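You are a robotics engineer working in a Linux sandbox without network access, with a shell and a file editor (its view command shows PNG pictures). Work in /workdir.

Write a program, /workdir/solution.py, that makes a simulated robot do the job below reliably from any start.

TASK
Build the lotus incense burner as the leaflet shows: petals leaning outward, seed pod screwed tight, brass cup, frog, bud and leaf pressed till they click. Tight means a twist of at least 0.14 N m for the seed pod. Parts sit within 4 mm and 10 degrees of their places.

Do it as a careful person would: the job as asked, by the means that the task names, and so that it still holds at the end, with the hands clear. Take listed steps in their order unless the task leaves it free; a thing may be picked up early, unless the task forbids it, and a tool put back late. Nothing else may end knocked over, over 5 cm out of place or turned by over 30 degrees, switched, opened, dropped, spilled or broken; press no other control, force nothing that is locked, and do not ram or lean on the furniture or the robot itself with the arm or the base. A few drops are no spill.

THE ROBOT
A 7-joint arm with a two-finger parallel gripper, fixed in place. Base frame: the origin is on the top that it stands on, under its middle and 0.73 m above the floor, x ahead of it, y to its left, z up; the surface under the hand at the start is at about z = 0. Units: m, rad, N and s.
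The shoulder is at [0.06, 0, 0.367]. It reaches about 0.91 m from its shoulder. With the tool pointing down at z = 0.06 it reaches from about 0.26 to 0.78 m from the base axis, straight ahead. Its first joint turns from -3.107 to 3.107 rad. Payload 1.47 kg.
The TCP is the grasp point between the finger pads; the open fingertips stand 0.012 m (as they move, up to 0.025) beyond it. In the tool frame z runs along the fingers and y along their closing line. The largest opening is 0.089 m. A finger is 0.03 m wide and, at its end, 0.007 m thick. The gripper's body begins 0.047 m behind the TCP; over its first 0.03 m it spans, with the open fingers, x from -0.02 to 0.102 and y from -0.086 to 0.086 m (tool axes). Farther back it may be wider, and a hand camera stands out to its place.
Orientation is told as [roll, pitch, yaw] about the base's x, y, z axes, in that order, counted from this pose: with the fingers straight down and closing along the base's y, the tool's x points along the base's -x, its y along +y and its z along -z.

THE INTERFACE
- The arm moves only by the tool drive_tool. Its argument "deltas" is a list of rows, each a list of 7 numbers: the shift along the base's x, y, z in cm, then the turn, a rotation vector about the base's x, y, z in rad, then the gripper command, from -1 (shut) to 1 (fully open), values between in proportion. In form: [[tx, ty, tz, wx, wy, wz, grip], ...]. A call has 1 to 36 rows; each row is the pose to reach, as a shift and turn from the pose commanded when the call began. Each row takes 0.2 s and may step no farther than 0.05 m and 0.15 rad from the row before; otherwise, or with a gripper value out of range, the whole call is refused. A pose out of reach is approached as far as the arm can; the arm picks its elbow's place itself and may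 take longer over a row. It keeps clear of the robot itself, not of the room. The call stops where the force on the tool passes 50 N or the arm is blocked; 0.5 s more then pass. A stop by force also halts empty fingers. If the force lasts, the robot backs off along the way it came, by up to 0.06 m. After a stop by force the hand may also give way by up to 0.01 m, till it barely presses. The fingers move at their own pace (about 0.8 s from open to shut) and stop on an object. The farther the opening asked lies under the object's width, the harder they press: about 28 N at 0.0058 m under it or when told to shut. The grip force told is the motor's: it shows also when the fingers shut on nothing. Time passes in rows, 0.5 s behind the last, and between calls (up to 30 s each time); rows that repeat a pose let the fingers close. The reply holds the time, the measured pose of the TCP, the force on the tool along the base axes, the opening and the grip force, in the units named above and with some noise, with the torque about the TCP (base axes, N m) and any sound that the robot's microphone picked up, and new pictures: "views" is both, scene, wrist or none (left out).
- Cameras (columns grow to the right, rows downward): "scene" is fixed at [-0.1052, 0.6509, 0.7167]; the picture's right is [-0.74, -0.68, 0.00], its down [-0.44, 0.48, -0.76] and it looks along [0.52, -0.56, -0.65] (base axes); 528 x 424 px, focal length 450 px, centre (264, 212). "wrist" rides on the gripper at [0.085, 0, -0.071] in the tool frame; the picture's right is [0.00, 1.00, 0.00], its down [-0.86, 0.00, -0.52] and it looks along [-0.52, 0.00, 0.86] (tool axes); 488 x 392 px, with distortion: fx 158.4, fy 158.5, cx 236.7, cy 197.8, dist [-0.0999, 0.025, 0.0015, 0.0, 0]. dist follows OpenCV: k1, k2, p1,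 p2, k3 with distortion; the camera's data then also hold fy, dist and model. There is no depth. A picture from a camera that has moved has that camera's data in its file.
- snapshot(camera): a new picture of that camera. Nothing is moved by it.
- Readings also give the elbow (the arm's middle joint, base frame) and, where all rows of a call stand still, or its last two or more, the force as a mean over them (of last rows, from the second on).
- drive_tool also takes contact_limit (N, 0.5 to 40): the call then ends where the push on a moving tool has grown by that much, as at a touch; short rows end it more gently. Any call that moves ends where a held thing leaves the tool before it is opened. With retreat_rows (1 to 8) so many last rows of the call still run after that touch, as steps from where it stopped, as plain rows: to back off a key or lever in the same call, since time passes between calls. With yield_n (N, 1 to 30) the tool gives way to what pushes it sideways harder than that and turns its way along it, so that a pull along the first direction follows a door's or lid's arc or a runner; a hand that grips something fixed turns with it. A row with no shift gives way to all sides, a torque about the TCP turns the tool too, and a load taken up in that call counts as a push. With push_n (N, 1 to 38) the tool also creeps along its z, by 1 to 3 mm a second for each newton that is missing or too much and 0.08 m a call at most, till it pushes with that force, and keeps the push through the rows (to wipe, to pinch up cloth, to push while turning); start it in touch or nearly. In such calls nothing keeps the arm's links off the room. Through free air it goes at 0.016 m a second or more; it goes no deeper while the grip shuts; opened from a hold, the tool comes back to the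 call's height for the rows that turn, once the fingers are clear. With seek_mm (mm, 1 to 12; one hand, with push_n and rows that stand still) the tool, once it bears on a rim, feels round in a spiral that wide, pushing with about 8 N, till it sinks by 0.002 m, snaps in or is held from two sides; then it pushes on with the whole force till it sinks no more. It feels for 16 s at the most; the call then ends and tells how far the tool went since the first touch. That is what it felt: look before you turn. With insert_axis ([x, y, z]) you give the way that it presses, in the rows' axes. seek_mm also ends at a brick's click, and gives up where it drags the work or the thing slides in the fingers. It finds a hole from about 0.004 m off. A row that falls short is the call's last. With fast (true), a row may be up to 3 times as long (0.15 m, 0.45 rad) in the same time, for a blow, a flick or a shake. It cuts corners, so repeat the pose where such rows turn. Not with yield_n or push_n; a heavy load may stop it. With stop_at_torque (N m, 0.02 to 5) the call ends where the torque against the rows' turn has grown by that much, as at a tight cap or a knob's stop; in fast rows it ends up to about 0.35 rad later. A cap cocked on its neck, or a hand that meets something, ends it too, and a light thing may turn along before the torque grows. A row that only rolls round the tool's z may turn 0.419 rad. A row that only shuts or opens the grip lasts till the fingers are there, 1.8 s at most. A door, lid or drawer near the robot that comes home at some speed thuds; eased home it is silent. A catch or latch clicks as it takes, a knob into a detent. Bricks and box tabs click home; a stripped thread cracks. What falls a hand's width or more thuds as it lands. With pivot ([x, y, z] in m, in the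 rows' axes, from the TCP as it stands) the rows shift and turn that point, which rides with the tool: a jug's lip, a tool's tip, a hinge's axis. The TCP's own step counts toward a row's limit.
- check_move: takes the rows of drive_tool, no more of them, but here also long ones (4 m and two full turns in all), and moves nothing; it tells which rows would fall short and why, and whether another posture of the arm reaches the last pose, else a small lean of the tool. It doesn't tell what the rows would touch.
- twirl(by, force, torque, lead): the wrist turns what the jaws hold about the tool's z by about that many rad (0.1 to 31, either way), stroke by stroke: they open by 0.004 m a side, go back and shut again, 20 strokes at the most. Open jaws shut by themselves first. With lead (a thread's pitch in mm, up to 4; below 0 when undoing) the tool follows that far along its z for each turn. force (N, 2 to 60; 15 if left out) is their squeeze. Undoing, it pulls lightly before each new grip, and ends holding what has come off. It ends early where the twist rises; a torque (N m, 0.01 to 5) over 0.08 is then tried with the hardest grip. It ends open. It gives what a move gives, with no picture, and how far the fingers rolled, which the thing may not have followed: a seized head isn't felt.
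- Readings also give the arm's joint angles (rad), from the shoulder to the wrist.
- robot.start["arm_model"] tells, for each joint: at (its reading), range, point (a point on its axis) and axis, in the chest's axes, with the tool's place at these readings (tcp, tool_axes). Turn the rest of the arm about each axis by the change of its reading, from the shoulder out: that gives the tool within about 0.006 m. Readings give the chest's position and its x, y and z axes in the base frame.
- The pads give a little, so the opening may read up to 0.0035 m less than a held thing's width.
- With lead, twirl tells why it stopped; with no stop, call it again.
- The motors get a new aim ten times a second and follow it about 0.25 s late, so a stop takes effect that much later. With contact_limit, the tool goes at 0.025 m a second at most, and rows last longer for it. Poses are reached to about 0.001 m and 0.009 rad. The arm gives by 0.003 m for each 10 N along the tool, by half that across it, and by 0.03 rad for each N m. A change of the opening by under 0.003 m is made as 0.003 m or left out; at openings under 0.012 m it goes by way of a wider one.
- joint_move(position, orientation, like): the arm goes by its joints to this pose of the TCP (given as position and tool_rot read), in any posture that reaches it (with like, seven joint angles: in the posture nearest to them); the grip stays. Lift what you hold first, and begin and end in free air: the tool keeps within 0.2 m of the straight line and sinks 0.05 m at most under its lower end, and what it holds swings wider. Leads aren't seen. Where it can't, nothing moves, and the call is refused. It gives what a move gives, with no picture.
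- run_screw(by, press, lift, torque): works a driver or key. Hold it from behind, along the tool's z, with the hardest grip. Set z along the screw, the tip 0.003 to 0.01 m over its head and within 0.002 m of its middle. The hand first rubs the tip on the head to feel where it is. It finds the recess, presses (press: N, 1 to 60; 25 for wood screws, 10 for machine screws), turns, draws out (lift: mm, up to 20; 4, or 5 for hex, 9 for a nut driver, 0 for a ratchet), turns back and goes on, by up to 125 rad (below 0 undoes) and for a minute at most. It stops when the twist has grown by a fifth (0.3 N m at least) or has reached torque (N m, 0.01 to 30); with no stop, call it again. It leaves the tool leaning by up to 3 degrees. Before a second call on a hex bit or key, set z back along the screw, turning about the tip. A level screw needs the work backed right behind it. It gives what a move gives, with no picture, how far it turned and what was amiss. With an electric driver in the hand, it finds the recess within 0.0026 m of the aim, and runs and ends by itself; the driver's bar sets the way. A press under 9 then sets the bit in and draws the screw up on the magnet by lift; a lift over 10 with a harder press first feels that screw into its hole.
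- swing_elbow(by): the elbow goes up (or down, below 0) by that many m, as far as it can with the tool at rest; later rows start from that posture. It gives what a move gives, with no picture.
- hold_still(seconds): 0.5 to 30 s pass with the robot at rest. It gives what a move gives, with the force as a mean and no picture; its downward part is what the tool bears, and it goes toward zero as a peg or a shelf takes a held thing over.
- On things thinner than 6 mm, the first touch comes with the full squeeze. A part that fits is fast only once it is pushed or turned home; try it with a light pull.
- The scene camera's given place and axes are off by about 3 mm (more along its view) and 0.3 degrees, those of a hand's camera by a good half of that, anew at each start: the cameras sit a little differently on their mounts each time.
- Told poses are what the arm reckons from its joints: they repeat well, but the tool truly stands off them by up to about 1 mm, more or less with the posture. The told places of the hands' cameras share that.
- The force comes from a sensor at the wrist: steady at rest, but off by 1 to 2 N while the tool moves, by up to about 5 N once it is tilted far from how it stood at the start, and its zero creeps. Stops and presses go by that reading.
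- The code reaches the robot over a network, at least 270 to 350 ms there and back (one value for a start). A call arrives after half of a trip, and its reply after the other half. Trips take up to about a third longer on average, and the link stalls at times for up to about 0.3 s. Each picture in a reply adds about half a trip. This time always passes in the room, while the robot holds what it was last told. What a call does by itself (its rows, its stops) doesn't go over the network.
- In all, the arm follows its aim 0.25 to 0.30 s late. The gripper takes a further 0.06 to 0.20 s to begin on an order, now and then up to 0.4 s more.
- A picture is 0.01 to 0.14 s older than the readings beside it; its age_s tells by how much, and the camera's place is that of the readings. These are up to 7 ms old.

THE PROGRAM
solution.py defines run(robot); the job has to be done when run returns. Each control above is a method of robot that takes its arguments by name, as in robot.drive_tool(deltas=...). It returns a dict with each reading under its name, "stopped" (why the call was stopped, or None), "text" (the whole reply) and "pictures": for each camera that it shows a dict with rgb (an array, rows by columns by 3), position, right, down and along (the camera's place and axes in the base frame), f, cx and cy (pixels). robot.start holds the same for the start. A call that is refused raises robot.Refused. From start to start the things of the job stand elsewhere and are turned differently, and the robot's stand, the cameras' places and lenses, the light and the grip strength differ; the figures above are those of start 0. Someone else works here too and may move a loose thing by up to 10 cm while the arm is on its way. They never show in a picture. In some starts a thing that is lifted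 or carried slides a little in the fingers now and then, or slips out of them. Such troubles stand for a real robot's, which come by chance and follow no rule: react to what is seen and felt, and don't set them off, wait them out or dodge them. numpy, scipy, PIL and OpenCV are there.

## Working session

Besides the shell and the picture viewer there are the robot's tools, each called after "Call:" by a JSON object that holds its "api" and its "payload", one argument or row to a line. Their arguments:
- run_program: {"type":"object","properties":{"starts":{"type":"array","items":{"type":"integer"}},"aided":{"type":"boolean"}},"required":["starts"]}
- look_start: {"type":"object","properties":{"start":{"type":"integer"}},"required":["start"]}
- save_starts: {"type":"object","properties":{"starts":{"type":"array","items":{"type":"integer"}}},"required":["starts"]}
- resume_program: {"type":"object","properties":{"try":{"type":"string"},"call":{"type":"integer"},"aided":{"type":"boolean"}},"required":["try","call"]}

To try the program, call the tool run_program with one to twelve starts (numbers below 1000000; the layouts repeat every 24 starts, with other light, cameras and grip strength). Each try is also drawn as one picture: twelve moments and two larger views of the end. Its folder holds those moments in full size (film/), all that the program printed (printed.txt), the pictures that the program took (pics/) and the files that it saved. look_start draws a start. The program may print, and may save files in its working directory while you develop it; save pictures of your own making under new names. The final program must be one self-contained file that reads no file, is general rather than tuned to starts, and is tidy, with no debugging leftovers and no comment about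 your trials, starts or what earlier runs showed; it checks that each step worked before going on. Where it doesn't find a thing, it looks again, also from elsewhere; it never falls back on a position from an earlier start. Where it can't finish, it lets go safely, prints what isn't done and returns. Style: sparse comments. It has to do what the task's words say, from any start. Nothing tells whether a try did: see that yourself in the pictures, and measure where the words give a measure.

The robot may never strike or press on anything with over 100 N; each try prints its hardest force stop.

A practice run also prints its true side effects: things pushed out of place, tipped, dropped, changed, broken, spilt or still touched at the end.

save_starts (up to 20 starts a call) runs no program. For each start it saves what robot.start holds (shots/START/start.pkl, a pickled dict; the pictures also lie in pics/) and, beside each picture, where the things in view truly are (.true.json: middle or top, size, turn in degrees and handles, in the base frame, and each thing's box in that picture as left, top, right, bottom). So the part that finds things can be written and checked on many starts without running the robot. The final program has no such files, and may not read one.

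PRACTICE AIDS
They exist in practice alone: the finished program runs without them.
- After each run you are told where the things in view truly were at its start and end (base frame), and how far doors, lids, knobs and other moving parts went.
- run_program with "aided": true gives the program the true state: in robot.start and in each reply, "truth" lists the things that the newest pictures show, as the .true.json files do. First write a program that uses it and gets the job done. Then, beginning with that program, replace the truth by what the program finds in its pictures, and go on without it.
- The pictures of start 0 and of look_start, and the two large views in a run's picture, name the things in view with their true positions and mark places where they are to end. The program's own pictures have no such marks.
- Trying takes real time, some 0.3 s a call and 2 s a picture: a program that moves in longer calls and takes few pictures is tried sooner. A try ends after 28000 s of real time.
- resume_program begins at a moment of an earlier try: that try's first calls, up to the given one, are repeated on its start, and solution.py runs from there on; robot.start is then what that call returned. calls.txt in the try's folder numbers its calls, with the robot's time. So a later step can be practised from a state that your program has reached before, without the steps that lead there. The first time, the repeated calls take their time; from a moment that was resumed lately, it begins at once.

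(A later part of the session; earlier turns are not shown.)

```bash
cd /workdir && cat src/80_skills.py
```

```text
# ---------------------------------------------------------------- handling

class Held:
    """A part in the fingers, with its pose as the camera and as the tool have it, and as it was first seen."""

    def __init__(self, part, grips, in_camera, in_tool):
        self.part, self.grips, self.in_camera, self.in_tool = part, grips, in_camera, in_tool
        self.first = self.visible = self.planned = None
        self.failures, self.support = 0, 1.0


class Misfit:
    """Guesses at the error (x, y, z, yaw) in a held part's measured pose against a site, weighed by where it stalls."""

    def __init__(self, kind, site, eye, random):
        count, self.depth, self.random, self.is_keyed = 3000, site.depth, random, not kind.spins
        ray = np.r_[unit(-put(inv(site.T), eye)), 0]
        deviations = (0.7 * MM, 0.5 * MM, 0.5 * MM, 0.035) if self.is_keyed else (0.45 * MM, 0.45 * MM, 0.5 * MM, 0)
        self.errors = random.standard_t(3, (count, 4)) * deviations
        self.errors += random.standard_t(3, (count, 1)) * ray * (1.6 if kind in (BUD, LEAF, FROG) else 0.9) * MM
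        self.weights, self.play = np.ones(count), MM if kind in (BUD, LEAF) else 0

    def overlap(self, place):
        return np.maximum(np.abs(place - self.errors)[..., :2].max(-1) - self.play, 0)

    def chance(self, place):
        """For each guess, how likely the part is to go in from that place."""
        return np.exp(-(self.overlap(place) / MM) ** 2 - ((place - self.errors)[..., 3] / 0.04) ** 2)

    def likeliest(self):
        """Where to aim the part, as a shift and turn from its seat."""
        places = self.errors[self.random.choice(len(self.errors), 100, p=self.weights / self.weights.sum())]
        limits = np.array([4 * MM, 4 * MM, 0, 0.1])
        places = np.vstack([np.zeros(4), np.clip(places, -limits, limits)])
        x, y, _, yaw = places[(self.chance(places[:, None]) @ self.weights).argmax()]
        return shift(x, y, 0) @ yawed(yaw)

    def stalled(self, off, foot):
        """Takes in a stall at that measured pose; a chamfer lets a near miss sink in a little."""
        place = np.r_[put(off, foot)[:2], 0, rotvec(off)[2] * self.is_keyed]
        sunk = np.interp(self.overlap(place), (0.6 * MM, (2.2 if self.is_keyed else 1.6) * MM), (3 * MM, 0))
        miss = self.depth - off[2, 3] + self.errors[:, 2] - sunk
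        self.weights *= (np.exp(-(miss / (1.1 * MM)) ** 2) + 0.1) * (1 - 0.95 * self.chance(place))


class Worker:
    def __init__(self, robot):
        self.robot, self.hand = robot, Hand(robot)
        self.scout = Scout(self.hand)
        self.world, self.held, self.tool, self.disturbed = self.scout.world, None, None, None

    def confirm(self, part, hold, views, in_sight=True):
        """Checks in the last of the views that the part is still there; tells how far its hold has shifted."""
        before = part.T
        doubt = spread(before, 1.5 * MM, 1 * MM, *((0.01, 0.004) if part.is_slotted else (0.04, 0.06)))
        seen = self.world.refine(part.kind, before, doubt, views[-1:], (4, 3, 2), part)
        if seen.merit > 0.35 or seen.support > 0.45:
            part.T = self.world.refine(part.kind, before, doubt, views, (3, 2, 1.5), part).T
        elif in_sight:
            raise Setback(f'the {part.kind.name} has moved')
        return shift(put(part.T, hold) - put(before, hold))

    def go(self, goal, speed, limit=5.0, **options):
        """A move on which nothing is to be touched."""
        reply = self.hand.move(goal, speed, contact_limit=limit, **options)
        self.check_grip()
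        if gap(self.hand.at, goal)[0] > 3 * MM:
            raise Setback('the hand met something' if reply['stopped'] else 'the arm fell short')
        return reply

    def has_slipped(self):
        return self.held and self.hand.width < max(self.hand.opening + 1.5 * MM, 3.5 * MM)

    def is_loosely_held(self):
        return self.hand.width < self.held.grips.width - 5 * MM

    def check_grip(self):
        if self.has_slipped():
            raise Setback(f'the {self.held.part.kind.name} slipped out')

    def approach(self, part, hold, views, T, posture, opening):
        """Takes the hand to just before T, watching the part on the way; returns T as the part then lies."""
        hand, scout = self.hand, self.scout
        (raised, back), self.disturbed = lead_in(T), part
        hand.travel(raised, posture, scout.clutter.space())
        if not hand.can_move(back, T):
            raise Setback('the grip is out of reach')
        hand.grip(opening)
        views.append(scout.picture())
        T = self.confirm(part, hold, views) @ T
        views.append(scout.picture(self.go(lead_in(T)[1], 0.025, views='wrist')))
        return self.confirm(part, hold, views) @ T

    def pick(self, part, plan, views):
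        hand, scout, grips = self.hand, self.scout, plan.grips
        self.come_down(self.approach(part, grips.hold, views, *plan.take, grips.wide), grips)
        views.append(scout.picture())
        self.confirm(part, grips.hold, views, False)
        held, free = Held(part, grips, inv(views[-1].T) @ part.T, inv(hand.at) @ part.T), hand.force[2]
        hand.grip(max(grips.width - 12 * MM, 0))
        if abs(hand.width - grips.width + 0.7 * MM) > 3 * MM:
            width = hand.width
            self.let_go(grips.wide - width)
            raise Setback(f'the fingers closed to {width / MM:.0f} mm, not on the {part.kind.name}')
        self.held, hand.load = held, put(held.in_tool, thinned(part.kind.shape.hull, 12 * MM))
        self.draw_out(part, free)
        part.left_at = self.disturbed = None
        self.see_held(scout.picture(hand.move(shift(0.04 * UP) @ hand.aim, 0.05, views='wrist')))

    def draw_out(self, part, free):
        """Lifts the part, a stem set upright first; if it binds and takes the rack along, it is put back and rocked."""
        hand, kind = self.hand, part.kind
        start, axis = hand.aim, part.T[:3, 2] if part.is_slotted else UP
        foot = put(part.T, kind.stem * (0.5 if kind.spins else -0.5) * UP)
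        if kind in (BUD, LEAF) and tilt_of(part.T) < 0.25:
            start = about(foot, np.cross(part.T[:3, 2], UP)) @ start
        for attempt in range(6):
            rocked = about(foot, polar(2.4 * attempt, min(attempt, 1) * (0.05 if kind.spins else 0.02))) @ start
            if max(gap(hand.aim, rocked)) > 0.002:
                hand.move(rocked, 0.01, contact_limit=8)
            self.go(shift(0.022 * axis) @ hand.aim, 0.025, 15)
            if hand.force[2] > free - 1.5:
                return
            hand.move(rocked, 0.02, contact_limit=10)
        self.let_go(8 * MM)
        raise Setback(f'the {kind.name} sticks')

    def come_down(self, T, grips):
        """Goes to the grip; fingertips that have to get near the ground feel for it first."""
        hand = self.hand
        corners = put(T, grips.taking.corners)
        floor = (corners[:, 2] - self.world.ground(corners)).min()
        self.go(shift(max(3.5 * MM - floor, 0) * UP) @ T, 0.02, 3)
        if floor < 2.5 * MM:
            stopped = hand.move(shift(-(floor + 4 * MM) * UP) @ T, 0.004, contact_limit=2)['stopped']
            growth = (fingertip(grips.width) - fingertip(hand.width)) * -T[2, 2]
            hand.move(shift((max(floor, 0.2 * MM) + growth) * UP) @ hand.at if stopped else T)

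    def bear_down(self, free, force):
        """The shift that brings the downward push, which was none at that reading, nearer to the force."""
        borne = self.hand.reply.get('mean force', self.hand.force)[2] - free
        return shift(np.clip((borne - force) / 14, -0.5, 0.4) * MM * UP)

    def drag(self, part, views, T, posture, pull):
        """Draws a lying part along the top under the shut fingertips."""
        hand = self.hand
        T = self.approach(part, part.kind.heart, views, T, posture, 0)
        self.go(shift(6 * MM * UP) @ T, 0.02, 3)
        free, count, force = hand.force[2], int(norm(pull) / 0.012) + 1, min(6 + part.troubles, 13)
        if hand.move(shift(-0.012 * UP) @ T, 0.005, contact_limit=3)['stopped']:
            for _ in range(count + 12):
                rest = (T[:3, 3] + pull - hand.aim[:3, 3]) * LEVEL
                if norm(rest) > 3 * MM:
                    step = rest * min(0.012 / norm(rest), 1) * (hand.force[2] - free > 1.5)
                    hand.move(shift(step) @ self.bear_down(free, force) @ hand.aim, 0.02, contact_limit=18)
            part.T = shift((hand.at - T)[:3, 3] * LEVEL) @ part.T
        hand.move(shift(0.015 * UP) @ hand.aim, 0.02)
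        hand.move(lead_in(hand.aim)[0], 0.05)

    def see_held(self, view):
        """Measures the held part, which may have slid or swung between the pads."""
        self.check_grip()
        held, part, hand = self.held, self.held.part, self.hand
        T, axes, fresh = view.T @ held.in_camera, hand.at[:3, :3], held.first is None
        hold = put(T, held.grips.hold)

        def measure(guess, slide, turn, reaches):
            own = np.kron(np.eye(2), guess[:3, :3].T @ axes)
            own[:3] += np.cross(held.grips.hold, np.eye(3)).T @ own[3:]
            doubt = own @ np.diag(np.square(np.r_[np.multiply(slide, MM), turn])) @ own.T
            return self.world.refine(part.kind, guess, doubt, [view], reaches, part)

        def worth(other):
            change = 12 * norm(put(other.T, held.grips.hold) - hold) + 0.2 * gap(other.T, T)[1] * (not part.kind.round)
            change += 0.3 * norm(other.T[:3, 2] - T[:3, 2]) * part.kind.round
            return other.support * min(other.visible / seen.visible, 1) - change

        if not fresh:
            seen = measure(T, (0.3, 0.2, 0.4), (0.008, 0.025, 0.008), (3, 2, 1.5))
        elif part.kind.spins:
            seen = measure(T, (0.4, 1.5, 0.4), (0.04, 0.025, 0.04), (5, 3, 2, 1.5))
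        else:
            skew = 0.015 if abs(T[2, 1]) < 0.1 else 0.05
            seen = measure(T, (1, 1.5, 1), (skew, 0.06, skew), (5, 3, 2, 1.5))
        clear = seen.visible > (8 if fresh else 0.4 * held.visible)
        if clear and seen.support < 0.7:
            slides = np.vstack([np.outer((0, -7, -3.5, 3.5), UP), lattice((-4, 4), [0], (-3, 4)) @ axes.T]) * MM
            guesses = [shift(slide) @ about(hold, swing * axes[:, 1]) @ T
                       for slide in slides for swing in (0, -0.3, 0.3)]
            (aside, skew), wide = (1.5, 0.05) if fresh else (0.4, 0.02), (5, 4, 3, 2)
            tries = [measure(guess, (1.5, aside, 1.5), (skew, 0.12, skew), wide) for guess in guesses]
            if not fresh:
                tries.append(measure(view.T @ held.first, (0.3, 0.2, 0.4), (0.008, 0.025, 0.008), (3, 2, 1.5)))
            elif not part.kind.spins:
                squared = about(hold, np.cross(T[:3, 1], axes[:, 1]) * (T[:3, 1] @ axes[:, 1])) @ T
                tries += [measure(shift(drop * UP) @ squared, (2, 1.5, 2), (0.08, 0.1, 0.08), wide)
                          for drop in (-3 * MM, 0, 3 * MM)]
            best = max(tries, key=worth)
            if worth(best) > worth(seen) + 0.13 and best.support > 0.55:
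                seen = best
        trusted, held.support = clear and seen.support > 0.45, seen.support
        part.T = seen.T if trusted else T
        held.in_tool = inv(hand.at) @ part.T
        hand.load = put(held.in_tool, thinned(part.kind.shape.hull, 12 * MM))
        if trusted and (fresh or drift(part.kind.shape, T, part.T, view) > 0.7):
            held.in_camera = inv(view.T) @ part.T
            held.first, held.visible = (held.in_camera, seen.visible) if fresh else (held.first, held.visible)

    def observe(self, site, reply=None, wide=False):
        """Measures held part and fixture in one picture; returns the part's pose against its seat."""
        held, view = self.held, self.scout.picture(reply)
        self.see_held(view)
        if site.fixture and self.scout.see_fixture(site.fixture, [view], wide) < 0.35 and wide:
            self.scout.find_again(site.fixture)
            raise Setback('the dish or rack is not where it was')
        off = norm(put(held.in_tool, [(0, 0, 0), held.grips.hold]) - held.planned, axis=1)
        if site.fixture and ((off > (9 * MM + 0.1 * norm(held.grips.hold), 5 * MM)).any() or self.is_loosely_held()):
            raise Setback(f'the {held.part.kind.name} slid in the fingers')
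        return inv(site.T) @ held.part.T

    def steer(self, goal):
        """The tool pose that takes the held part to the goal; a round part keeps its spin."""
        part = self.held.part
        if part.kind.round:
            goal = goal @ yawed(rotvec(inv(goal) @ part.T)[2])
        return goal @ inv(part.T) @ self.hand.aim

    def bring(self, site, tool, posture):
        """Carries the held part to just over the site."""
        hand, held = self.hand, self.held
        held.planned = put(inv(tool) @ site.T, [(0, 0, 0), held.grips.hold])
        hand.travel(shift(0.08 * UP) @ tool, posture, self.scout.clutter.space(held.part))
        self.observe(site, wide=True)
        if not hand.can_move(self.steer(site.T)):
            raise Setback('the place is out of reach')
        for height, speed in ((0.022, 0.025), (0.004, 0.02))[:2 if site.fixture else 1]:
            self.observe(site, self.go(self.steer(shift((site.depth + height) * UP) @ site.T), speed, views='wrist'))

    def push(self, site, far, force, stir=False):
        """Pushes the held part toward its seat up to that force, perhaps stirring it; returns its pose there."""
        hand = self.hand
        goal = shift(-(far + 0.45 * MM * force) * site.T[:3, 2]) @ hand.aim
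        path = hand.line(goal, 0.002 if stir else 0.005)
        if stir:
            path = [shift(polar(1.2 * k, 0.7 * MM)) @ about(site.T[:3, 3], 0.025 * np.sin(0.75 * k) * UP) @ T
                    for k, T in enumerate(path)]
        return self.observe(site, hand.drive(path + [goal], contact_limit=force, views='wrist'))

    def insert(self, site, is_in):
        """Lowers the held part into the opening, learning from each stall where that may be."""
        hand, kind, axis = self.hand, self.held.part.kind, site.T[:3, 2]
        misfit = Misfit(kind, site, put(hand.at, CAMERA[:3, 3]), self.world.random)
        foot, pushes = (0 * UP, ((5, 0.3 * MM), (9, 1.5 * MM))) if kind.spins else (-TAB * UP, ((5, 0.3 * MM),))

        def is_centred():
            return norm(put(off, foot)[:2]) < 3.5 * MM

        top = site.depth
        for attempt in range(12):
            if attempt > 3 and self.held.support < 0.6 and not kind.spins:
                break
            hand.move(self.steer(site.T @ shift((site.depth + 2.5 * MM) * UP) @ misfit.likeliest()), 0.02)
            off = self.push(site, site.depth + 3 * MM, 3)
            misfit.stalled(off, foot)
            top = np.clip(off[2, 3], top, site.depth + 1.5 * MM)
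            for force, entered in pushes:
                while 1.5 * MM < off[2, 3] < top - entered and is_centred():
                    height = off[2, 3]
                    off = self.push(site, min(height + 1 * MM, 0.05 / force), force, force > 5)
                    if off[2, 3] > height - 0.7 * MM:
                        break
                if is_centred() and is_in(off, force == pushes[-1][0]):
                    return
            lift = shift(max(site.depth + 3 * MM - off[2, 3], 2 * MM) * axis)
            self.observe(site, hand.move(lift @ hand.aim, 0.02, contact_limit=12, views='wrist'))
        self.held.failures += 2 if self.held.support < 0.6 else 1
        raise Setback(f'the {kind.name} does not go in')

    def reach_down(self, planner, views, point, opening, lean):
        """Takes the fingertips to just before a point of the planner's part; returns the tool pose there."""
        reach = planner.reach_down(put(planner.part.T, point), opening, lean, [-8 * MM * UP])
        if reach is None:
            raise Setback(f'no way down to the {planner.kind.name}')
        self.tool = reach[0]
        return self.approach(planner.part, point, views, *reach[:2], opening)

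    def screw(self, planner, views):
        """Turns the pod tight on its stud, and by it sets the dish out a little if it stands too near to work on."""
        hand = self.hand
        T = self.reach_down(planner, views, 24 * MM * UP, planner.grips.wide, 0)
        self.go(shift((self.world.dish.T - T)[:3, 3] * LEVEL) @ T, 0.02, 3)
        try:
            for _ in range(5):
                reply = hand.call(self.robot.twirl, by=9, force=20, torque=TWIST, lead=2)
                hand.aim, hand.opening = hand.at, hand.width
                if 'torque asked for' in reply['text']:
                    break
            tight, room = self.is_tight(planner.grips.width), planner.elbow_room()
            if tight and norm(room) > 6 * MM:
                start = hand.at
                hand.move(shift(0.012 * UP) @ hand.aim, 0.01)
                hand.move(shift(room) @ hand.aim, 0.02, contact_limit=12)
                hand.move(shift(-0.012 * UP) @ hand.aim, 0.004, contact_limit=12)
                self.world.dish.T = shift((hand.at - start)[:3, 3] * LEVEL) @ self.world.dish.T
        finally:
            self.let_go(9 * MM)
        self.scout.find_again(self.world.dish)
        if not tight:
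            raise Setback('the seed pod does not come tight')

    def is_tight(self, width):
        """Turns the pod on in small steps till the twist is plain, bearing down so that the dish stays put."""
        hand, twists = self.hand, [0.0]
        free = hand.force[2]
        hand.grip(width - 12 * MM)
        for _ in range(24):
            twists.append(hand.drive([self.bear_down(free, 9) @ hand.aim @ yawed(0.012)] * 4)['torque'][2])
            if min(twists[-2:]) > 1.2 * TWIST:
                return True
        return False

    def press(self, planner, views):
        """Presses a part with the shut fingertips till it clicks."""
        hand, part = self.hand, planner.part
        points = part.kind.shape.points
        top = points[norm(points * LEVEL, axis=1) < 0.01, 2].max() * UP
        T = self.reach_down(planner, views, top, 0, 30 * (part.kind is not CUP))
        self.go(shift((5 * MM + 0.015 * np.sin(np.pi - tilt_of(T))) * UP) @ T, 0.02, 3)
        hand.move(shift(-0.01 * UP) @ T, 0.005, contact_limit=3)
        leaning = part.T[:3, :3] @ top * LEVEL
        if norm(leaning) > 3 * MM:
            hand.move(shift(-leaning - 1 * MM * UP) @ hand.aim, 0.008, contact_limit=10)
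        for force in (14, 26, 40):
            if hand.clicks == planner.step.clicks:
                hand.move(shift(-(8 + 0.4 * force) * MM * UP) @ hand.aim, 0.005, contact_limit=force)
        hand.move(shift(0.015 * UP) @ hand.aim, 0.02)
        hand.move(lead_in(hand.aim)[0], 0.05)
        if hand.clicks == planner.step.clicks:
            if part.kind is CUP and part.troubles > 1:
                part.T, part.left_at = part.T @ CUP_REVERSED, None
            raise Setback(f'the {part.kind.name} does not click')

    def let_go(self, spare):
        """Opens the fingers and draws back; returns the view from there."""
        hand = self.hand
        self.held, hand.load = None, np.zeros((0, 3))
        hand.grip(min(max(hand.opening, hand.width + spare), WIDEST))
        hand.move(hand.aim @ shift(0, 0, -0.03), 0.025)
        return self.scout.picture(hand.move(shift(0.04 * UP) @ hand.aim @ shift(0, 0, -0.02), views='wrist'))

    def lay_down(self, goal):
        hand, held = self.hand, self.held
        hand.move(shift(6 * MM * UP) @ goal, 0.02, contact_limit=3)
        hand.move(shift(-4 * MM * UP) @ goal, 0.005, contact_limit=2.5)
        held.part.T, self.disturbed = hand.at @ held.in_tool, held.part
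        self.let_go(8 * MM)
```

```bash
cd /workdir && cat src/60_world.py src/65_clutter.py
```

```text
# ---------------------------------------------------------------- what stands where

class Fixture:
    """The dish or a rack; edges is the shape by which it is located."""

    def __init__(self, shape, edges, T):
        self.shape, self.edges, self.T = shape, edges, T


class Site:
    """A part's seat in a fixture, at a depth below the opening."""

    def __init__(self, fixture, seat, depth):
        self.fixture, self.seat, self.depth = fixture, seat, depth

    @property
    def T(self):
        return self.fixture.T @ self.seat if self.fixture else self.seat


class Part:
    def __init__(self, kind, T, merit, support, visible=0.0):
        self.kind, self.T, self.merit, self.support, self.visible = kind, T, merit, support, visible
        self.site, self.left_at, self.troubles, self.is_slotted = None, None, 0, False

    @property
    def heart(self):
        return put(self.T, self.kind.heart)


class World:
    def __init__(self, chain, lens):
        self.chain, self.lens = chain, lens
        self.random = np.random.default_rng(1)
        self.racks, self.parts, self.snags, self.haunts = [], [], [], []
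        self.dish = self.leaflet = self.wall = None

    def peaks(self, views, paint, size, heights, centre, span, step, known=()):
        """Places where a patch of that paint may be, the likeliest first."""
        side = np.arange(-span, span + step / 2, step)
        points = lattice(side, side, heights) + centre * LEVEL
        score, free = np.zeros(len(points)), self.in_reach(points)
        score[free] = votes(views, paint, points[free], size, known)
        score = score.reshape(len(side), len(side), -1)
        best = score.max(-1)
        top = (best == ndimage.maximum_filter(best, max(int(0.6 * size / step), 3))) & (best > 0.04)
        places = points.reshape(score.shape + (3,))[(*np.nonzero(top), score.argmax(-1)[top])]
        return places[np.argsort(-best[top])]

    def ground(self, points):
        height = np.zeros(points.shape[:-1])
        for rack in self.racks:
            local = np.abs(put(inv(rack.T), points))
            height[(local[..., 0] < 0.1065) & (local[..., 1] < 0.1115)] = RACK_TOP
        if self.dish is not None:
            local = put(inv(self.dish.T), points)[..., :2] / MM
            radius = norm(local, axis=-1)
            height = np.where(radius < 120, np.interp(radius, (58, 100, 114), (10, 11, 15)) * MM, height)
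            for at, radius, z in (((0, 0), 57, 27), ((0, 0), 35, 41), (GREEN_SOCKET, 10, 25), (PINK_SOCKET, 10, 25)):
                height[norm(local - at, axis=-1) < radius] = z * MM
        return height

    def find_patch(self, views, paint, place, border):
        """The level pose near the place at which the border has that paint just inside it but not outside."""
        inner, outer = (border + by * unit(border * LEVEL) for by in (-0.012, 0.012))

        def merit(poses, _):
            return sum(sign * v.read(v.paint(paint, 1.5), v.pixels(put(poses, points))).mean(1)
                       for v in views for sign, points in ((1, inner), (-1, outer)))

        T = shift((place + self.random.normal(0, 0.035, (600, 3))) * LEVEL) @ yawed(np.arange(600.0))
        return climb(merit, T, (0, 0, 0), [(s * MM * LEVEL, s * 0.01 * UP) for s in (12, 8, 5, 3, 2, 1)],
                     self.random, 6)[0]

    def find_dish(self, views, centre, span):
        best = None
        covers = self.covers(seated=False)
        for place in self.peaks(views, GLAZE, 0.2, [0.012], centre, span, 0.015)[:4]:
            near = nearest_views(views, place, 3)
            if not near:
                continue
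            T = self.find_patch(near, GLAZE, place, polar(np.arange(0, 6.28, 0.2), 0.119, 0.013))
            turned = T @ yawed(np.arange(0, 360, 1.0) * DEG)
            score = sum(v.read(v.paint(paint, 1.5), v.pixels(put(turned, [(*np.multiply(at, MM), 0.023)])))[:, 0]
                        for v in near for paint, at in ((GREEN, GREEN_SOCKET), (PINK, PINK_SOCKET)))
            T = turned[ndimage.gaussian_filter1d(score, 3, mode='wrap').argmax()]
            T, _, support = fit(HUB, T, spread(T, 4 * MM, 0.3 * MM, 0.002, 0.04), near, (4, 3, 2, 2),
                                covers + self.seated_at(T), slack=2 * MM)
            if support > 0.35 and score.max() > 0.4 and (best is None or support > best[0]):
                best = support, T

    def calibrate(self, views):
        """Finds the camera's true seat on the hand, together with the dish."""
        centre = self.dish.T[:3, 3]
        views = [v for v in nearest_views(views, centre, 12) if unit(v.T[:3, 3] - centre)[2] > 0.6]
        for slack, reaches in ((2 * MM, (5, 4, 3, 2)), (0.25 * MM, (4, 3, 2, 2, 1.5, 1.5))):
            self.dish.T = fit(HUB, self.dish.T, spread(self.dish.T, 4 * MM, 0.3 * MM, 0.002, 0.03), views, reaches,
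                              slack=slack, calibrate=slack < MM)[0]

    def find_racks(self, views):
        found = []
        for place in self.peaks(views, WOOD, 0.2, [RACK_TOP], self.dish.T[:3, 3], 0.45, 0.015)[:3]:
            near = nearest_views(views, place, 4)
            if not near or any(norm(place - rack.T[:3, 3]) < 0.15 for rack in found):
                continue
            rough, options = self.find_patch(near, WOOD, place, PINK_RACK.meshes[0][-2]), []
            for shape, slots in ((PINK_RACK, PINK_SLOTS), (WHITE_RACK, WHITE_SLOTS)):
                for T in rough @ yawed(np.arange(4) * np.pi / 2):
                    T, _, support = fit(shape, T, spread(T, 0.01, 0.3 * MM, 0.002, 0.1), near, (6, 4, 2))
                    middles = put(T, slots[:, :3, 3])
                    dark = np.mean([np.clip(-v.read(v.tones(), v.pixels(middles))[:, 2], 0, 1) for v in near])
                    options.append((support + 0.3 * dark, support, Fixture(shape, shape, T)))
            _, support, rack = max(options, key=lambda option: option[0])
            if support > 0.35 and np.divide(*likeness(rack.shape, rack.T[None], near, 0))[0] > 0.3:
                found.append(rack)
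        return found

    def move_fixture(self, fixture, T):
        fixture.T = T
        for part in self.parts:
            if part.site:
                part.T = part.site.T

    def find_line(self, views, inner, outer, poses, turn):
        """The pose at which the inner points are most clearly brighter than the outer ones."""
        def merit(poses, stage):
            score = 0
            for view in views:
                level = view.kept('level', lambda: np.log(cv2.blur(view.rgb.mean(-1), (3, 3)) + 10))
                a, b = view.pixels(put(poses, inner)), view.pixels(put(poses, outer))
                step = np.clip(view.read(level, a) - view.read(level, b), -0.3, 0.45)
                plain = view.read(view.paint(TOP), b) + 0.3
                score += (step * plain * ~view.read(view.hand_mask(), a) * ~view.read(view.hand_mask(), b)).mean(1)
            return score
        steps = [(s * MM * LEVEL, s * turn * UP) for s in (12, 10, 8, 6, 4, 3, 2, 1)]
        return climb(merit, poses, (0, 0, 0), steps, self.random, 10)[0]

    def find_leaflet(self, views):
        """The leaflet's board, which faces the dish, and the wall behind it."""
        self.lens.board = None
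        count, across, up = 4000, np.linspace(-0.2, 0.2, 15), np.linspace(0.01, 0.13, 5)
        away = heading(self.dish.T[:3, 3] - self.chain.foot) + self.random.uniform(-1.3, 1.3, count)
        places = self.random.uniform((0.13, -0.12, 0), (0.36, 0.12, 0), (count, 3))
        poses = shift(self.dish.T[:3, 3]) @ yawed(away) @ pose(at=places)
        sides = lattice([0], (-1, 1), up)
        board = pitched(28.5 * DEG)
        inner = put(board, np.vstack([lattice([0], across, [0.007]), sides * (1, 0.203, 1)]))
        outer = np.vstack([lattice([-0.012], across, [0]), put(board, sides * (1, 0.222, 1))])
        T = self.find_line(views, inner, outer, poses, 0.005)
        self.leaflet = fit(LEAFLET, T, spread(T, 0.01, 0.5 * MM, 0.003, 0.04), nearest_views(views, T[:3, 3], 6),
                           (6, 4, 3, 2))[0]
        self.lens.board = self.leaflet @ pitched(28.5 * DEG)
        along = np.r_[-0.5:-0.24:0.03, 0.26:0.5:0.03]
        poses = self.leaflet @ shift(self.random.uniform((0.15, 0, 0), (0.26, 0, 0), (300, 3)))
        poses = poses @ yawed(self.random.uniform(-0.08, 0.08, 300))
        self.wall = self.find_line(views, lattice([0], along, [0.012]), lattice([-0.01], along, [0]), poses, 0.002)

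    def slots(self, kind):
        """The slots or holes of the racks that take that kind of part."""
        sites = []
        for rack in self.racks:
            petal, seats, hole = RACK_PLACES[rack.shape]
            if kind is petal:
                sites += [Site(rack, seat @ yawed(turn), TAB) for seat in seats for turn in (0, np.pi)]
            elif kind in (BUD, LEAF):
                sites.append(Site(rack, shift(np.multiply((*hole, 3), MM)), kind.stem))
        return sites

    def slot_of(self, petal):
        gaps = ((site, *gap(site.T, petal.T)) for site in self.slots(petal.kind) if not petal.kind.spins)
        return next((site for site, far, turn in gaps if far < 5 * MM and turn < 0.3), None)

    def seated_at(self, dish):
        return [(p.kind.shape, dish @ p.site.seat) for p in self.parts if self.is_built_in(p)]

    def is_built_in(self, part):
        return part.site is not None and part.site.fixture is self.dish

    def loose(self, kind=None):
        return [part for part in self.parts if kind in (None, part.kind) and not self.is_built_in(part)]

    def covers(self, but=None, seated=True):
        return [(p.kind.shape, p.T) for p in self.parts if p is not but and (seated or not self.is_built_in(p))]

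    def search(self, kind, place, views, wide=4 * MM, guess=None, but=None):
        """The part of that kind about that place that fits the views best, at rest or in any pose."""
        shape, count, random = kind.shape, 500, self.random
        hull = thinned(shape.hull, 6 * MM)
        scale = shape.size * views[0].focal[0] / norm(place - views[0].T[:3, 3])

        def merit(poses, stage):
            lowest = put(poses, hull)[..., 2].min(1)
            blur = round(0.06 * scale + 0.5) if stage < 0.4 else 0.7
            return likeness(shape, poses, views, blur, self.ground)[0] + 8 * np.minimum(lowest + 1.5 * MM, 0)

        def alike(A, B):
            points = [(0, 0, 0), 2 * shape.centre] if kind.round else hull
            return norm(put(A, points) - put(B, points), axis=1).mean() < 0.12 * shape.size

        def best(poses, free, most, handicap):
            steps = [(s * (0.3 * MM + 0.015 * shape.size) * (1 if free else LEVEL), s * 0.04 * (1 if free else UP))
                     for s in (5, 5, 4, 3, 3, 2, 2, 1.5, 1)[::1 if free else 2]]
            tried = []
            for T in climb(merit, poses, kind.heart, steps, random, 24 if free else 6):
                if len(tried) < most and not any(alike(T, other) for other in tried):
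                    tried.append(T)
                    doubt = spread(T, 3 * MM, *((3 * MM, 0.15) if free else (0.4 * MM, 0.025)), 0.15)
                    found.append(self.refine(kind, T, doubt, views, (3, 3, 2, 1.5), but))
                    found[-1].merit -= handicap

        found, turns = [], yawed(random.uniform(0, 2 * np.pi, count))
        places = place + random.normal(0, wide, (count, 3))
        for rank, T in enumerate(kind.rests(self.ground(place[None])[0])):
            if abs(put(T, kind.heart)[2] - place[2]) < 0.02 + 3 * wide:
                poses = shift(places[:150] * LEVEL) @ turns[:150] @ T
                best(poses, False, 1 if kind.round else 2, 0.04 * min(rank, kind.spins))
        tilts = pose(random.normal(0, (0.3, 1.0, 0), (count, 3)) + (0, 0.5 * kind.lies.max(), 0))
        best(shift(places) @ turns @ tilts @ shift(-kind.heart), True, 4, 0.1 if kind.spins else 0.02)
        if guess is not None:
            doubt = spread(guess, 3 * MM, 1 * MM, 0.05, 0.15)
            found.append(self.refine(kind, guess, doubt, views, (3, 3, 2, 1.5), but))
        part = max(found, key=lambda part: part.merit + (0 if guess is None else 0.04 * part.T[:3, 2] @ guess[:3, 2]))
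        # The cup looks much the same either way up; whether it clicks tells the two apart.
        if kind is CUP and part.T[:3, 2] @ (UP if guess is None else guess[:3, 2]) < -0.7:
            part.T = part.T @ CUP_REVERSED
        return part

    def refine(self, kind, T, doubt, views, reaches, but=None):
        def ground(points):
            height = self.ground(points)
            for other in self.parts:
                if self.is_built_in(other) and (other.kind, kind) in ((POD, CUP), (CUP, CONE)):
                    top = other.T[2, 3] + other.kind.shape.hull[:, 2].max()
                    height[norm((points - other.T[:3, 3]) * LEVEL, axis=-1) < 0.012] = top
            return height

        shape, covers = kind.shape, self.covers(but)
        T, visible, support = fit(shape, T, doubt, views, reaches, covers, ground)
        score, total = likeness(shape, T[None], views, 0, ground)
        merit = support + np.clip(score[0] / total[0], -0.5, 1) - np.mean([halo(shape, T, v, covers) for v in views])
        points = put(T, shape.hull)
        buried = np.mean(points[:, 2] < self.ground(points) - 3 * MM) * (tilt_of(T) > 0.35 or not kind.stem)
        return Part(kind, T, merit / 2 + 40 * min(points[:, 2].min() + 2 * MM, 0) - 0.5 * buried, support, visible)

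    def in_reach(self, points):
        free = norm(points - self.chain.foot, axis=-1) < 0.82
        free &= (np.abs(points[..., :2] - (0, 0.04)) > (0.14, 0.175)).any(-1)
        if self.wall is not None:
            x, y, z = put(inv(self.leaflet), points).T
            free &= (put(inv(self.wall), points)[..., 0] < 0) & ~((x > 0.55 * z) & (np.abs(y) < 0.21))
        return free

    def outside(self, points, widened=False):
        """How far the points lie outside the things of the job, or outside their strip between robot and wall."""
        corners = np.vstack([put(fixture.T, fixture.shape.hull) for fixture in [self.dish, *self.racks]] + self.haunts)
        if widened:
            on_wall, foot = put(inv(self.wall), corners) * (0, 1, 1), put(inv(self.wall), self.chain.foot) * (1, 0, 0)
            corners = np.vstack([corners, put(self.wall, on_wall), put(self.wall, on_wall + foot)])
        planes = ConvexHull(corners[:, :2]).equations
        return (points[..., :2] @ planes[:, :2].T + planes[:, 2]).max(-1)

    def discover(self, kind, views, wanted, centre=None, span=0.62):
        """Adds parts of that kind that the views show, till there are enough good ones."""
        size = 2 * norm(np.ptp(kind.shape.meshes[0].reshape(-1, 3), axis=0)) / 3
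        heights = [0.008, 0.02, 0.034, 0.048] + [0.075, 0.09, 0.105] * (kind in (BUD, LEAF))
        centre, tried, doubtful, good = self.dish.T[:3, 3] if centre is None else centre, [], [], []
        for _ in range(3):
            known, before = self.covers() + [(HUB, self.dish.T)], len(good)
            places = self.peaks(views, kind.shape.paints[0], size, heights, centre, span, max(size / 6, 4 * MM), known)
            for place in places[:wanted + 6]:
                near = nearest_views(views, place, 3)
                if not near or any(norm(place - other) < 0.008 for other in tried):
                    continue
                tried.append(place)
                part = self.search(kind, place, near, 0.12 * size + 2 * MM)
                if not self.in_reach(part.heart):
                    continue
                least = 0.35 if self.outside(part.heart) < 0.11 else 0.72 if kind is CUP else 0.5
                if part.merit > max(least, 0.6) and self.is_new(part):
                    good.append(part)
                    self.parts.append(part)
                    self.haunts.append(part.heart)
                elif part.merit > least:
                    doubtful.append(part)
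                if len(good) == wanted:
                    return good
            if len(good) == before:
                break
        for part in sorted(doubtful, key=lambda part: -part.merit):
            if len(good) < wanted and self.is_new(part):
                good.append(part)
                self.parts.append(part)
        return good

    def is_new(self, part):
        return all(norm(part.heart - other.heart) > 0.014 for other in self.parts)


def square(side):
    return np.ones((side, side), 'u1')


class Clutter:
    """Room that the pictures have not shown to be empty, as a grid of cells over the top."""
    STEP = 8 * MM

    def __init__(self, world):
        self.world = world
        side, heights = np.arange(-0.72, 0.72, self.STEP), np.arange(0.006, 0.165, self.STEP)
        cells = lattice(side, side, heights) + world.dish.T[:3, 3] * LEVEL
        self.shape, self.cells = (len(side), len(side), len(heights)), cells.astype('f4')
        self.beyond = world.outside(cells[::len(heights)]).reshape(len(side), -1) > 0.01
        self.unknown = np.flatnonzero(world.in_reach(cells))
        self.votes = np.zeros(len(self.unknown), int)
        self.points = np.zeros((0, 3))

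    def clear_pixels(self, view):
        world = self.world
        clear = view.paint(TOP, 0.7) > 0.45
        for fixture in [world.dish, *world.racks]:
            clear |= (drawn(view, [(fixture.shape, fixture.T)]) > 0) & (view.paint(fixture.shape.paints[0], 0.7) > 0.3)
        known = world.covers() + [(HUB, world.dish.T), (LEAFLET, world.leaflet), (PLATE, np.eye(4))]
        known = cv2.dilate(drawn(view, known), square(5)) > 0
        clear = cv2.morphologyEx((clear | known).astype('u1'), cv2.MORPH_OPEN, square(3))
        # Slim grey things differ from the top only by being bluer than what is beside them.
        blue = np.maximum(cv2.GaussianBlur(view.tones()[..., 1] - view.tones()[..., 0], (0, 0), 0.8), 0)
        known |= cv2.dilate(drawn(view, [(DISH, world.dish.T)]), square(7)) > 0
        slim = (cv2.morphologyEx(blue, cv2.MORPH_TOPHAT, square(25)) > 0.05) & ~known & ~view.hand_mask()
        return cv2.morphologyEx(clear, cv2.MORPH_CLOSE, square(7)) > slim

    def carve(self, views):
        """One clear view empties a cell among the things of the job; beyond them the views vote."""
        for view in views:
            cells, eye = self.cells[self.unknown], view.T[:3, 3]
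            at, behind = view.pixels(cells), cover_masks(view, self.world.covers(), eye - UP, 9) + 0.07
            seen = view.shows(cells, at, 0) & (norm(cells - eye, axis=1) < view.read(behind, at))
            furniture = cv2.morphologyEx((view.paint(TEAK, 0.7) > 0.4).astype('u1'), cv2.MORPH_OPEN, square(19))
            clear = view.read(self.clear_pixels(view), at) | (view.read(furniture, at) > 0) & (cells[:, 2] > 0.04)
            weight = np.where(self.beyond.ravel()[self.unknown // self.shape[2]], 3, 20)
            votes = np.minimum(self.votes + seen * np.where(clear, -weight, 1), 8)
            self.unknown, self.votes = self.unknown[votes > -5], votes[votes > -5]
            view.cache.clear()
        solid = np.zeros(self.shape, bool)
        solid.flat[self.unknown[self.votes >= 0]] = True
        labels = ndimage.label(solid, np.ones((3, 3, 3)))[0]
        standing = np.intersect1d(labels[..., :4], np.flatnonzero(np.bincount(labels.ravel()) > 5))
        solid &= np.isin(labels, standing)
        solid[self.beyond & solid[..., 3:6].all(-1), :15] = True
        self.points = self.cells[(solid & ~ndimage.binary_erosion(solid)).ravel()].astype(float)

    def space(self, but=None):
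        """Everything that stands about but that part."""
        world = self.world
        board = put(world.lens.board, lattice([-0.002], np.arange(-0.21, 0.211, 0.007), np.arange(0, 0.302, 0.007)))
        base = put(world.leaflet, lattice(np.arange(0, 0.19, 0.01), (-0.2, 0.2), [0.01]))
        wall = put(world.wall, lattice([0], np.arange(-0.9, 0.9, 0.02), np.arange(0, 0.9, 0.02)))
        things = world.covers(but) + [(fixture.shape, fixture.T) for fixture in [world.dish, *world.racks]]
        return Space(world.chain, [put(T, shape.points) for shape, T in things], [self.points, board, base, wall],
                     world.ground, world.snags)
```

```bash
cd /workdir && cat dev/l.sh; W=150 dev/l.sh 038/114 "" 230 | head -230
```

```text
#!/bin/bash
# l.sh 019/31 [from-pattern] [lines]: log without the observation lines
sed -E 's/stops so far: [0-9]+, the hardest at [0-9]+ N//' runs/${1/\//_start}/log.txt | awk '!/^   #/ && !/fingers rolled: 9/ && !/^ *$/' | awk -v p="${2:-.}" '$0~p{f=1} f' | head -${3:-70} | cut -c1-${W:-120}
survey 55.2 2 se89/2 bu80/2 le87/75 fr78/1 pi90/70 pi87/69 pi90/67 pi87/70 pi79/2 wh92/0 wh85/51 wh91/52 wh93/51 wh88/51 br82/0 in87/0
  seated #14 s0.79 m0.66/0.75 1.0,0.1,-1.1 r -0.5,1.5,0.2
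#15 c32 t79 seed pod 377,-26,20 t1 y-142 m0.87 v2
  plan 0.1 dish 313,177,41 t0 y2 lean 9 8 pad 0,0,13  out 1s
  held #18 w36.8 s0.81 -0.0,0.6,12.7 2,-0,-0
  seated #26 s0.70 m0.76/0.75 0.1,-0.2,5.0 r -0.1,-0.4,-0.8
#27 c59 t131 seed pod 313,177,45 t0 y1 m0.76 v2
  down #28 lean 0 part -0.0,-0.4,5.1 r -0.7,-0.4,-1.2
     fingers rolled: 0.541 stopped: the twist at the wrist rose to the torque asked for
  tight True [-0.03, -0.02, 0.23] [-2.6 -1.6  7.7] 9
TICK seed pod #31 c84 t258
#34 c89 t266 brass cup 533,-93,-1 t1 y13 m0.85 v2
  plan 1.2 dish 311,176,76 t0 y1 lean 6 8 pad -0,0,23  out 0s
  held #37 w18.1 s0.81 -0.7,0.0,22.6 -1,3,2
  seated #44 s0.78 m0.79/0.79 0.2,-0.2,-0.4 r 0.9,2.5,0.1
#45 c116 t316 brass cup 311,176,75 t3 y1 m0.79 v2
  down #46 lean 0 part -0.7,-0.7,-0.9 r -1.2,4.1,0.4
    press 3 311.4,176.4,96.1 F -0,0,0
    press 14 312.1,176.8,96.0 F -1,-0,2
     heard: snap
    press 26 310.7,176.2,94.7 F -2,-0,3
TICK brass cup #46 c127 t341
  seated #48 s0.87 m0.81/0.94 0.1,0.1,0.9 r 0.2,3.1,-0.0
#49 c132 t349 pink petal 297,-52,21 t4 y1 m0.94 v2
  plan 0.1 dish 332,162,40 t0 y-36 lean 16 12 pad -4,0,14  out 0s
  held #52 w33.2 s0.86 -3.9,0.6,13.4 0,2,0
  seated #57 s0.90 m0.80/0.94 0.1,0.3,-0.5 r 0.3,1.7,-0.0
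TICK pink petal #57 c154 t394
#60 c158 t400 pink petal 257,-205,25 t68 y132 m0.92 v2
  plan 8.5 spot 270,372,29 t69 y160 lean 13 3 pad -10,0,21 tab in 5s
  held #63 w12.0 s0.94 -10.3,-0.6,21.5 -0,-1,0
#69 c185 t458 pink petal 269,372,27 t71 y161 m0.87 v2
  plan 4.4 rack 298,-52,20 t0 y180 lean 53 18 pad -11,-0,19  in 3s
  held #72 w34.0 s0.71 -11.2,0.5,19.2 -1,-0,0
! #110 c255 advance the pink petal does not go in
  replan 4.8 rack 228,-86,20 t0 y-180 lean None 18 pad -11,0,19  in 3s
! #148 c309 advance the pink petal does not go in
  replan 8.7 spot 331,-41,29 t69 y40 lean None 51 pad -11,1,19  in 7s
#155 c330 t730 pink petal 330,-42,26 t69 y41 m0.90 v2
#157 c334 t737 pink petal 330,-42,26 t69 y40 m0.90 v2
  plan 5.6 rack 228,-154,20 t0 y-180 lean 45 24 pad 11,-0,20  out 3s
  held #160 w34.0 s0.94 10.5,0.3,19.4 -0,-2,0
  seated #167 s0.88 m0.93/0.94 0.3,0.3,-0.6 r 0.8,3.1,-0.0
#168 c366 t801 pink petal 228,-154,19 t3 y180 m0.93 v2
  plan 1.4 dish 285,176,40 t0 y-179 lean 21 24 pad -11,-0,14  out 0s
  rocked 4
  held #171 w34.0 s0.75 -11.4,-0.6,13.8 -1,4,-0
  seated #177 s0.55 m0.69/0.93 -1.1,0.3,0.1 r -0.7,-3.4,-0.0
TICK pink petal #177 c398 t867
#180 c403 t876 pink petal 253,-269,6 t69 y-2 m0.88 v2
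  plan 7.1 rack 298,-52,20 t0 y180 lean 15 54 pad 4,0,21  out 25s
  held #183 w33.6 s0.82 3.4,0.7,20.2 -0,-1,-0
  seated #190 s0.87 m0.92/0.92 0.4,0.1,-0.1 r 0.0,3.3,0.1
#191 c439 t968 pink petal 296,-53,20 t3 y180 m0.92 v2
  plan 2.7 dish 303,152,41 t0 y-107 lean 9 12 pad -11,0,20  out 3s
  held #194 w34.0 s0.87 -11.2,-0.6,19.9 -1,1,-0
  seated #199 s0.81 m0.88/0.92 0.3,-0.4,-0.1 r -0.1,2.8,-0.2
TICK pink petal #199 c467 t1025
#202 c472 t1034 pink petal 521,-147,6 t70 y110 m0.87 v2
  plan 8.2 rack 296,-53,20 t0 y180 lean 10 60 pad -0,0,21  out 20s
  held #205 w33.6 s0.92 -0.2,-0.1,20.4 0,0,1
     the wrist leant on something, up to 8 N
  seated #233 s0.90 m0.94/0.94 0.6,0.5,-0.0 r -0.3,2.7,-0.0
#234 c541 t1185 pink petal 295,-54,20 t3 y180 m0.94 v2
  plan 3.0 dish 302,200,41 t0 y109 lean 9 6 pad -11,0,17  out 3s
  held #237 w33.6 s0.96 -10.7,-0.4,16.6 -3,0,-0
! #252 c580 advance the pink petal does not go in
  replan 9.9 spot 235,373,35 t8 y40 lean None 14 pad -11,0,17  out 9s
#259 c598 t1310 pink petal 244,380,27 t69 y14 m0.89 v2
  plan 6.8 rack 295,-54,20 t0 y180 lean 15 54 pad 4,-0,21  out 3s
  held #262 w33.6 s0.87 4.1,0.5,20.6 0,-1,0
  seated #269 s0.90 m0.94/0.95 0.4,0.4,-0.2 r 0.3,3.3,0.0
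#270 c629 t1373 pink petal 293,-55,20 t3 y-180 m0.94 v2
  plan 2.5 dish 303,201,42 t0 y108 lean 15 12 pad 11,-0,19  in 3s
  held #273 w33.6 s0.92 10.4,0.6,18.7 2,-0,-0
  seated #278 s0.87 m0.80/0.94 0.9,0.2,2.8 r 0.4,3.0,0.0
TICK pink petal #278 c664 t1440
#281 c670 t1450 pink petal 151,-242,6 t69 y107 m0.89 v2
  plan 11.2 spot 270,372,29 t69 y160 lean 21 21 pad 7,0,21  in 18s
  held #284 w33.6 s0.84 6.1,0.3,20.3 -0,-1,0
#290 c701 t1528 pink petal 269,372,26 t70 y159 m0.87 v2
  plan 7.3 rack 294,-55,20 t0 y-180 lean 16 54 pad 4,-0,21  out 19s
  held #293 w33.6 s0.80 4.2,-0.5,20.1 0,0,1
  seated #300 s0.88 m0.93/0.93 0.4,0.1,0.5 r 0.6,3.0,-0.0
#301 c736 t1616 pink petal 293,-54,20 t3 y-180 m0.93 v2
  plan 3.4 dish 331,191,41 t0 y37 lean 9 6 pad -11,0,20  out 3s
  held #304 w33.6 s0.96 -11.2,-0.6,19.6 -0,1,0
  refused 270,-53,120 > 407,3,163 q 109,-20,-91,280,165,-7,68
  refused 407,4,162 > 446,117,192 q 93,-13,-60,272,110,18,45
  seated #309 s0.88 m0.85/0.93 0.2,0.0,0.1 r -0.2,2.5,-0.0
TICK pink petal #309 c764 t1674
  seated #311 s0.89 m0.94/0.94 0.5,0.0,0.2 r -0.2,0.4,0.1
#312 c768 t1681 white petal 304,480,20 t0 y0 m0.94 v2
  plan -0.3 dish 274,149,27 t0 y-143 lean 6 6 pad -0,-0,13  in 0s
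  held #315 w44.8 s0.80 -0.6,-0.6,12.5 -1,2,1
  refused 428,451,406 > 257,136,226 q 197,-58,-101,263,243,-87,-229
  refused 428,451,406 > 431,281,349 q 165,-32,-68,243,187,-41,-227
  seated #320 s0.97 m0.71/0.94 0.7,-0.1,3.1 r -0.0,0.9,-0.0
TICK white petal #320 c794 t1734
#323 c800 t1745 white petal 458,430,9 t51 y62 m0.92 v2
  plan 2.6 rack 303,480,19 t0 y180 lean 3 48 pad -0,0,18  out 3s
  held #326 w44.8 s0.82 -0.4,-0.0,18.0 1,1,-0
  seated #333 s0.92 m0.58/0.57 0.8,0.1,1.0 r -0.2,2.3,0.1
#334 c828 t1806 white petal 302,479,20 t2 y-180 m0.58 v2
  plan 0.3 dish 358,176,27 t0 y1 lean 8 6 pad 0,-0,13  in 0s
  held #337 w45.2 s0.89 0.1,0.5,13.4 -0,0,-0
  seated #361 s0.98 m0.78/0.58 0.5,0.4,2.4 r -1.6,0.5,0.2
TICK white petal #361 c879 t1904
#364 c885 t1913 white petal 129,508,9 t51 y127 m0.90 v2
  plan 2.8 rack 303,479,20 t0 y180 lean 3 48 pad -0,-0,18  out 2s
  held #367 w44.8 s0.74 -0.0,-0.3,17.4 0,1,-0
  seated #374 s0.87 m0.54/0.56 0.7,-0.0,0.7 r 1.4,1.8,0.3
#375 c912 t1968 white petal 302,479,20 t2 y-180 m0.54 v2
  plan 0.4 dish 273,203,27 t0 y145 lean 20 18 pad -0,0,16  out 0s
  held #378 w44.8 s0.72 0.1,-0.2,15.6 -0,0,1
  seated #383 s0.80 m0.53/0.54 -0.2,0.3,0.8 r 0.2,2.0,0.2
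TICK white petal #383 c934 t2013
#386 c938 t2020 white petal 117,312,9 t51 y-86 m0.91 v2
  plan 4.5 rack 228,516,20 t0 y-180 lean 15 66 pad -4,0,20  out 2s
  held #389 w45.2 s0.66 -4.6,0.3,18.7 0,3,-1
  seated #396 s0.92 m0.44/0.45 0.9,0.2,1.0 r 0.8,1.8,-0.0
#397 c968 t2080 white petal 227,515,21 t2 y-180 m0.44 v2
  plan 0.5 dish 324,221,27 t0 y72 lean 14 12 pad -0,0,13  out 0s
  held #400 w44.8 s0.90 0.8,-0.2,12.4 -1,1,0
  seated #406 s0.76 m0.51/0.44 -0.0,0.3,0.5 r -0.2,2.0,0.2
TICK white petal #406 c991 t2129
#409 c996 t2138 white petal 276,572,9 t51 y162 m0.92 v2
! no plan 0s
! drag -120,0,0
    press 3 256.9,574.1,9.5 F -1,-1,2
#413 c1027 t2196 white petal 173,572,10 t51 y160 m0.89 v2
  plan 3.0 rack 303,478,20 t0 y-180 lean 9 42 pad 4,0,18  out 2s
  held #416 w44.8 s0.92 3.7,-0.5,16.3 -1,-0,0
  seated #423 s0.93 m0.57/0.58 0.9,0.4,0.9 r -0.1,2.4,0.2
#424 c1057 t2258 white petal 302,478,21 t2 y-180 m0.57 v2
  plan 0.6 dish 325,133,27 t0 y-72 lean 20 18 pad -0,-0,16  in 0s
  held #427 w44.8 s0.92 -0.0,0.5,15.6 0,-1,-0
  seated #433 s0.93 m0.73/0.57 0.7,-0.1,1.9 r 0.2,1.7,-0.1
TICK white petal #433 c1084 t2314
#436 c1088 t2322 frog 383,386,20 t1 y57 m0.80 v2
  plan 0.5 dish 222,175,12 t0 y-179 lean 7 8 pad -10,-0,20  out 1s
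  held #439 w33.2 s0.23 -10.1,0.4,18.2 -1,-1,3
  seated #447 s0.62 m0.68/0.69 0.2,-0.2,2.6 r -4.7,-5.6,2.1
#448 c1121 t2390 frog 223,175,14 t7 y-177 m0.68 v2
  down #449 lean 10 part 1.4,-1.2,3.9 r -7.9,-8.9,1.2
    press 3 231.9,172.7,43.1 F -1,-0,1
     heard: snap
    press 14 226.5,177.7,42.0 F -0,-1,2
TICK frog #449 c1135 t2422
#452 c1140 t2430 bud 367,-144,3 t1 y-153 m0.76 v2
  plan 0.1 dish 388,122,10 t0 y1 lean 1 0 pad 0,0,14  out 1s
  held #455 w25.2 s0.96 -0.2,0.3,13.6 4,4,-0
  seated #465 s0.91 m0.60/0.62 0.3,0.1,0.0 r 0.1,-0.2,0.4
#466 c1170 t2489 bud 387,122,10 t0 y1 m0.60 v2
  down #467 lean 0 part 0.4,0.5,0.1 r 0.3,-0.3,0.8
    press 3 386.6,121.5,133.8 F -1,-0,1
     heard: snap
    press 14 390.5,123.0,132.6 F -1,-0,1
TICK bud #467 c1180 t2513
#470 c1186 t2525 leaf 582,430,3 t74 y121 m0.86 v2
  plan 5.1 spot 316,326,25 t74 y120 lean 7 20 pad 0,0,11  in 8s
  held #473 w52.8 s0.70 0.3,-0.4,11.4 0,1,-0
#479 c1212 t2584 leaf 315,325,22 t74 y172 m0.82 v2
  plan 1.0 dish 386,232,10 t0 y0 lean 44 30 pad -0,-0,11  out 0s
  held #482 w52.8 s0.88 -0.2,0.2,11.4 0,0,-0
  seated #490 s0.77 m0.67/0.67 0.3,0.2,2.2 r -0.8,-0.4,0.5
#491 c1241 t2639 leaf 387,232,13 t1 y1 m0.67 v2
  down #492 lean 0 part 1.6,1.5,2.7 r 0.3,-1.4,0.6
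    press 3 385.9,233.1,101.5 F -1,-0,1
    press 14 387.1,233.3,101.6 F -1,-0,2
     heard: snap
    press 26 385.6,232.2,100.4 F -2,-1,3
TICK leaf #492 c1252 t2666
#495 c1256 t2672 incense cone 461,263,-0 t0 y-52 m0.89 v2
  plan 1.1 dish 311,176,88 t0 y1 lean 0 0 pad 0,0,23  out 1s
  held #498 w12.0 s0.92 -0.4,0.3,22.8 1,-0,0
  seated #511 s0.90 m0.44/0.89 -0.0,0.1,0.2 r 0.3,-0.5,-0.2
TICK incense cone #511 c1289 t2733
DONE
end 2734.7 cpu 299 mem 342
```

```bash
cd /workdir && export OMP_NUM_THREADS=1; awk '/^#168/,/^#180/' runs/038_start114/log.txt | cut -c1-170; cat dev/pics.py; python dev/pics.py runs/038_start114 174 176 177 199 278 309
```

```text
#168 c366 t801 pink petal 228,-154,19 t3 y180 m0.93 v2
  plan 1.4 dish 285,176,40 t0 y-179 lean 21 24 pad -11,-0,14  out 0s
  rocked 4
  held #171 w34.0 s0.75 -11.4,-0.6,13.8 -1,4,-0
   #172 h81.2 -10.0,-0.1 r -2.9,12.6,-1.6 s28 f95/71 F -1,-0,-0 
   #173 h34.7 0.9,0.0 r -0.5,-1.2,-0.4 s37 f83/26 F -1,-0,0 
   #174 h16.6 0.5,0.6 r 0.3,0.1,0.2 s30 f84/18 F -1,-0,0 
   #175 h9.4 -0.6,0.8 r -0.1,1.3,0.7 s28 f76/13 F -1,-0,-0 L3
   #176 h-1.2 -1.0,-0.5 r -0.3,2.7,0.4 s24 f73/8 F -4,0,2 
  seated #177 s0.55 m0.69/0.93 -1.1,0.3,0.1 r -0.7,-3.4,-0.0
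TICK pink petal #177 c398 t867
#180 c403 t876 pink petal 253,-269,6 t69 y-2 m0.88 v2
exec(open('dev/env.py').read())
d=sys.argv[1]; ims=[]
for n in sys.argv[2:]:
    r=load(f'{d}/{int(n):03d}.rec'); im=np.clip(r['pictures']['wrist']['rgb']*(125/r['light']),0,255).astype('u1').copy(); cv2.putText(im,n,(2,12),0,.5,(255,255,0),1); ims.append(im[:330])
show(ims,3 if len(ims)!=4 else 2)
```

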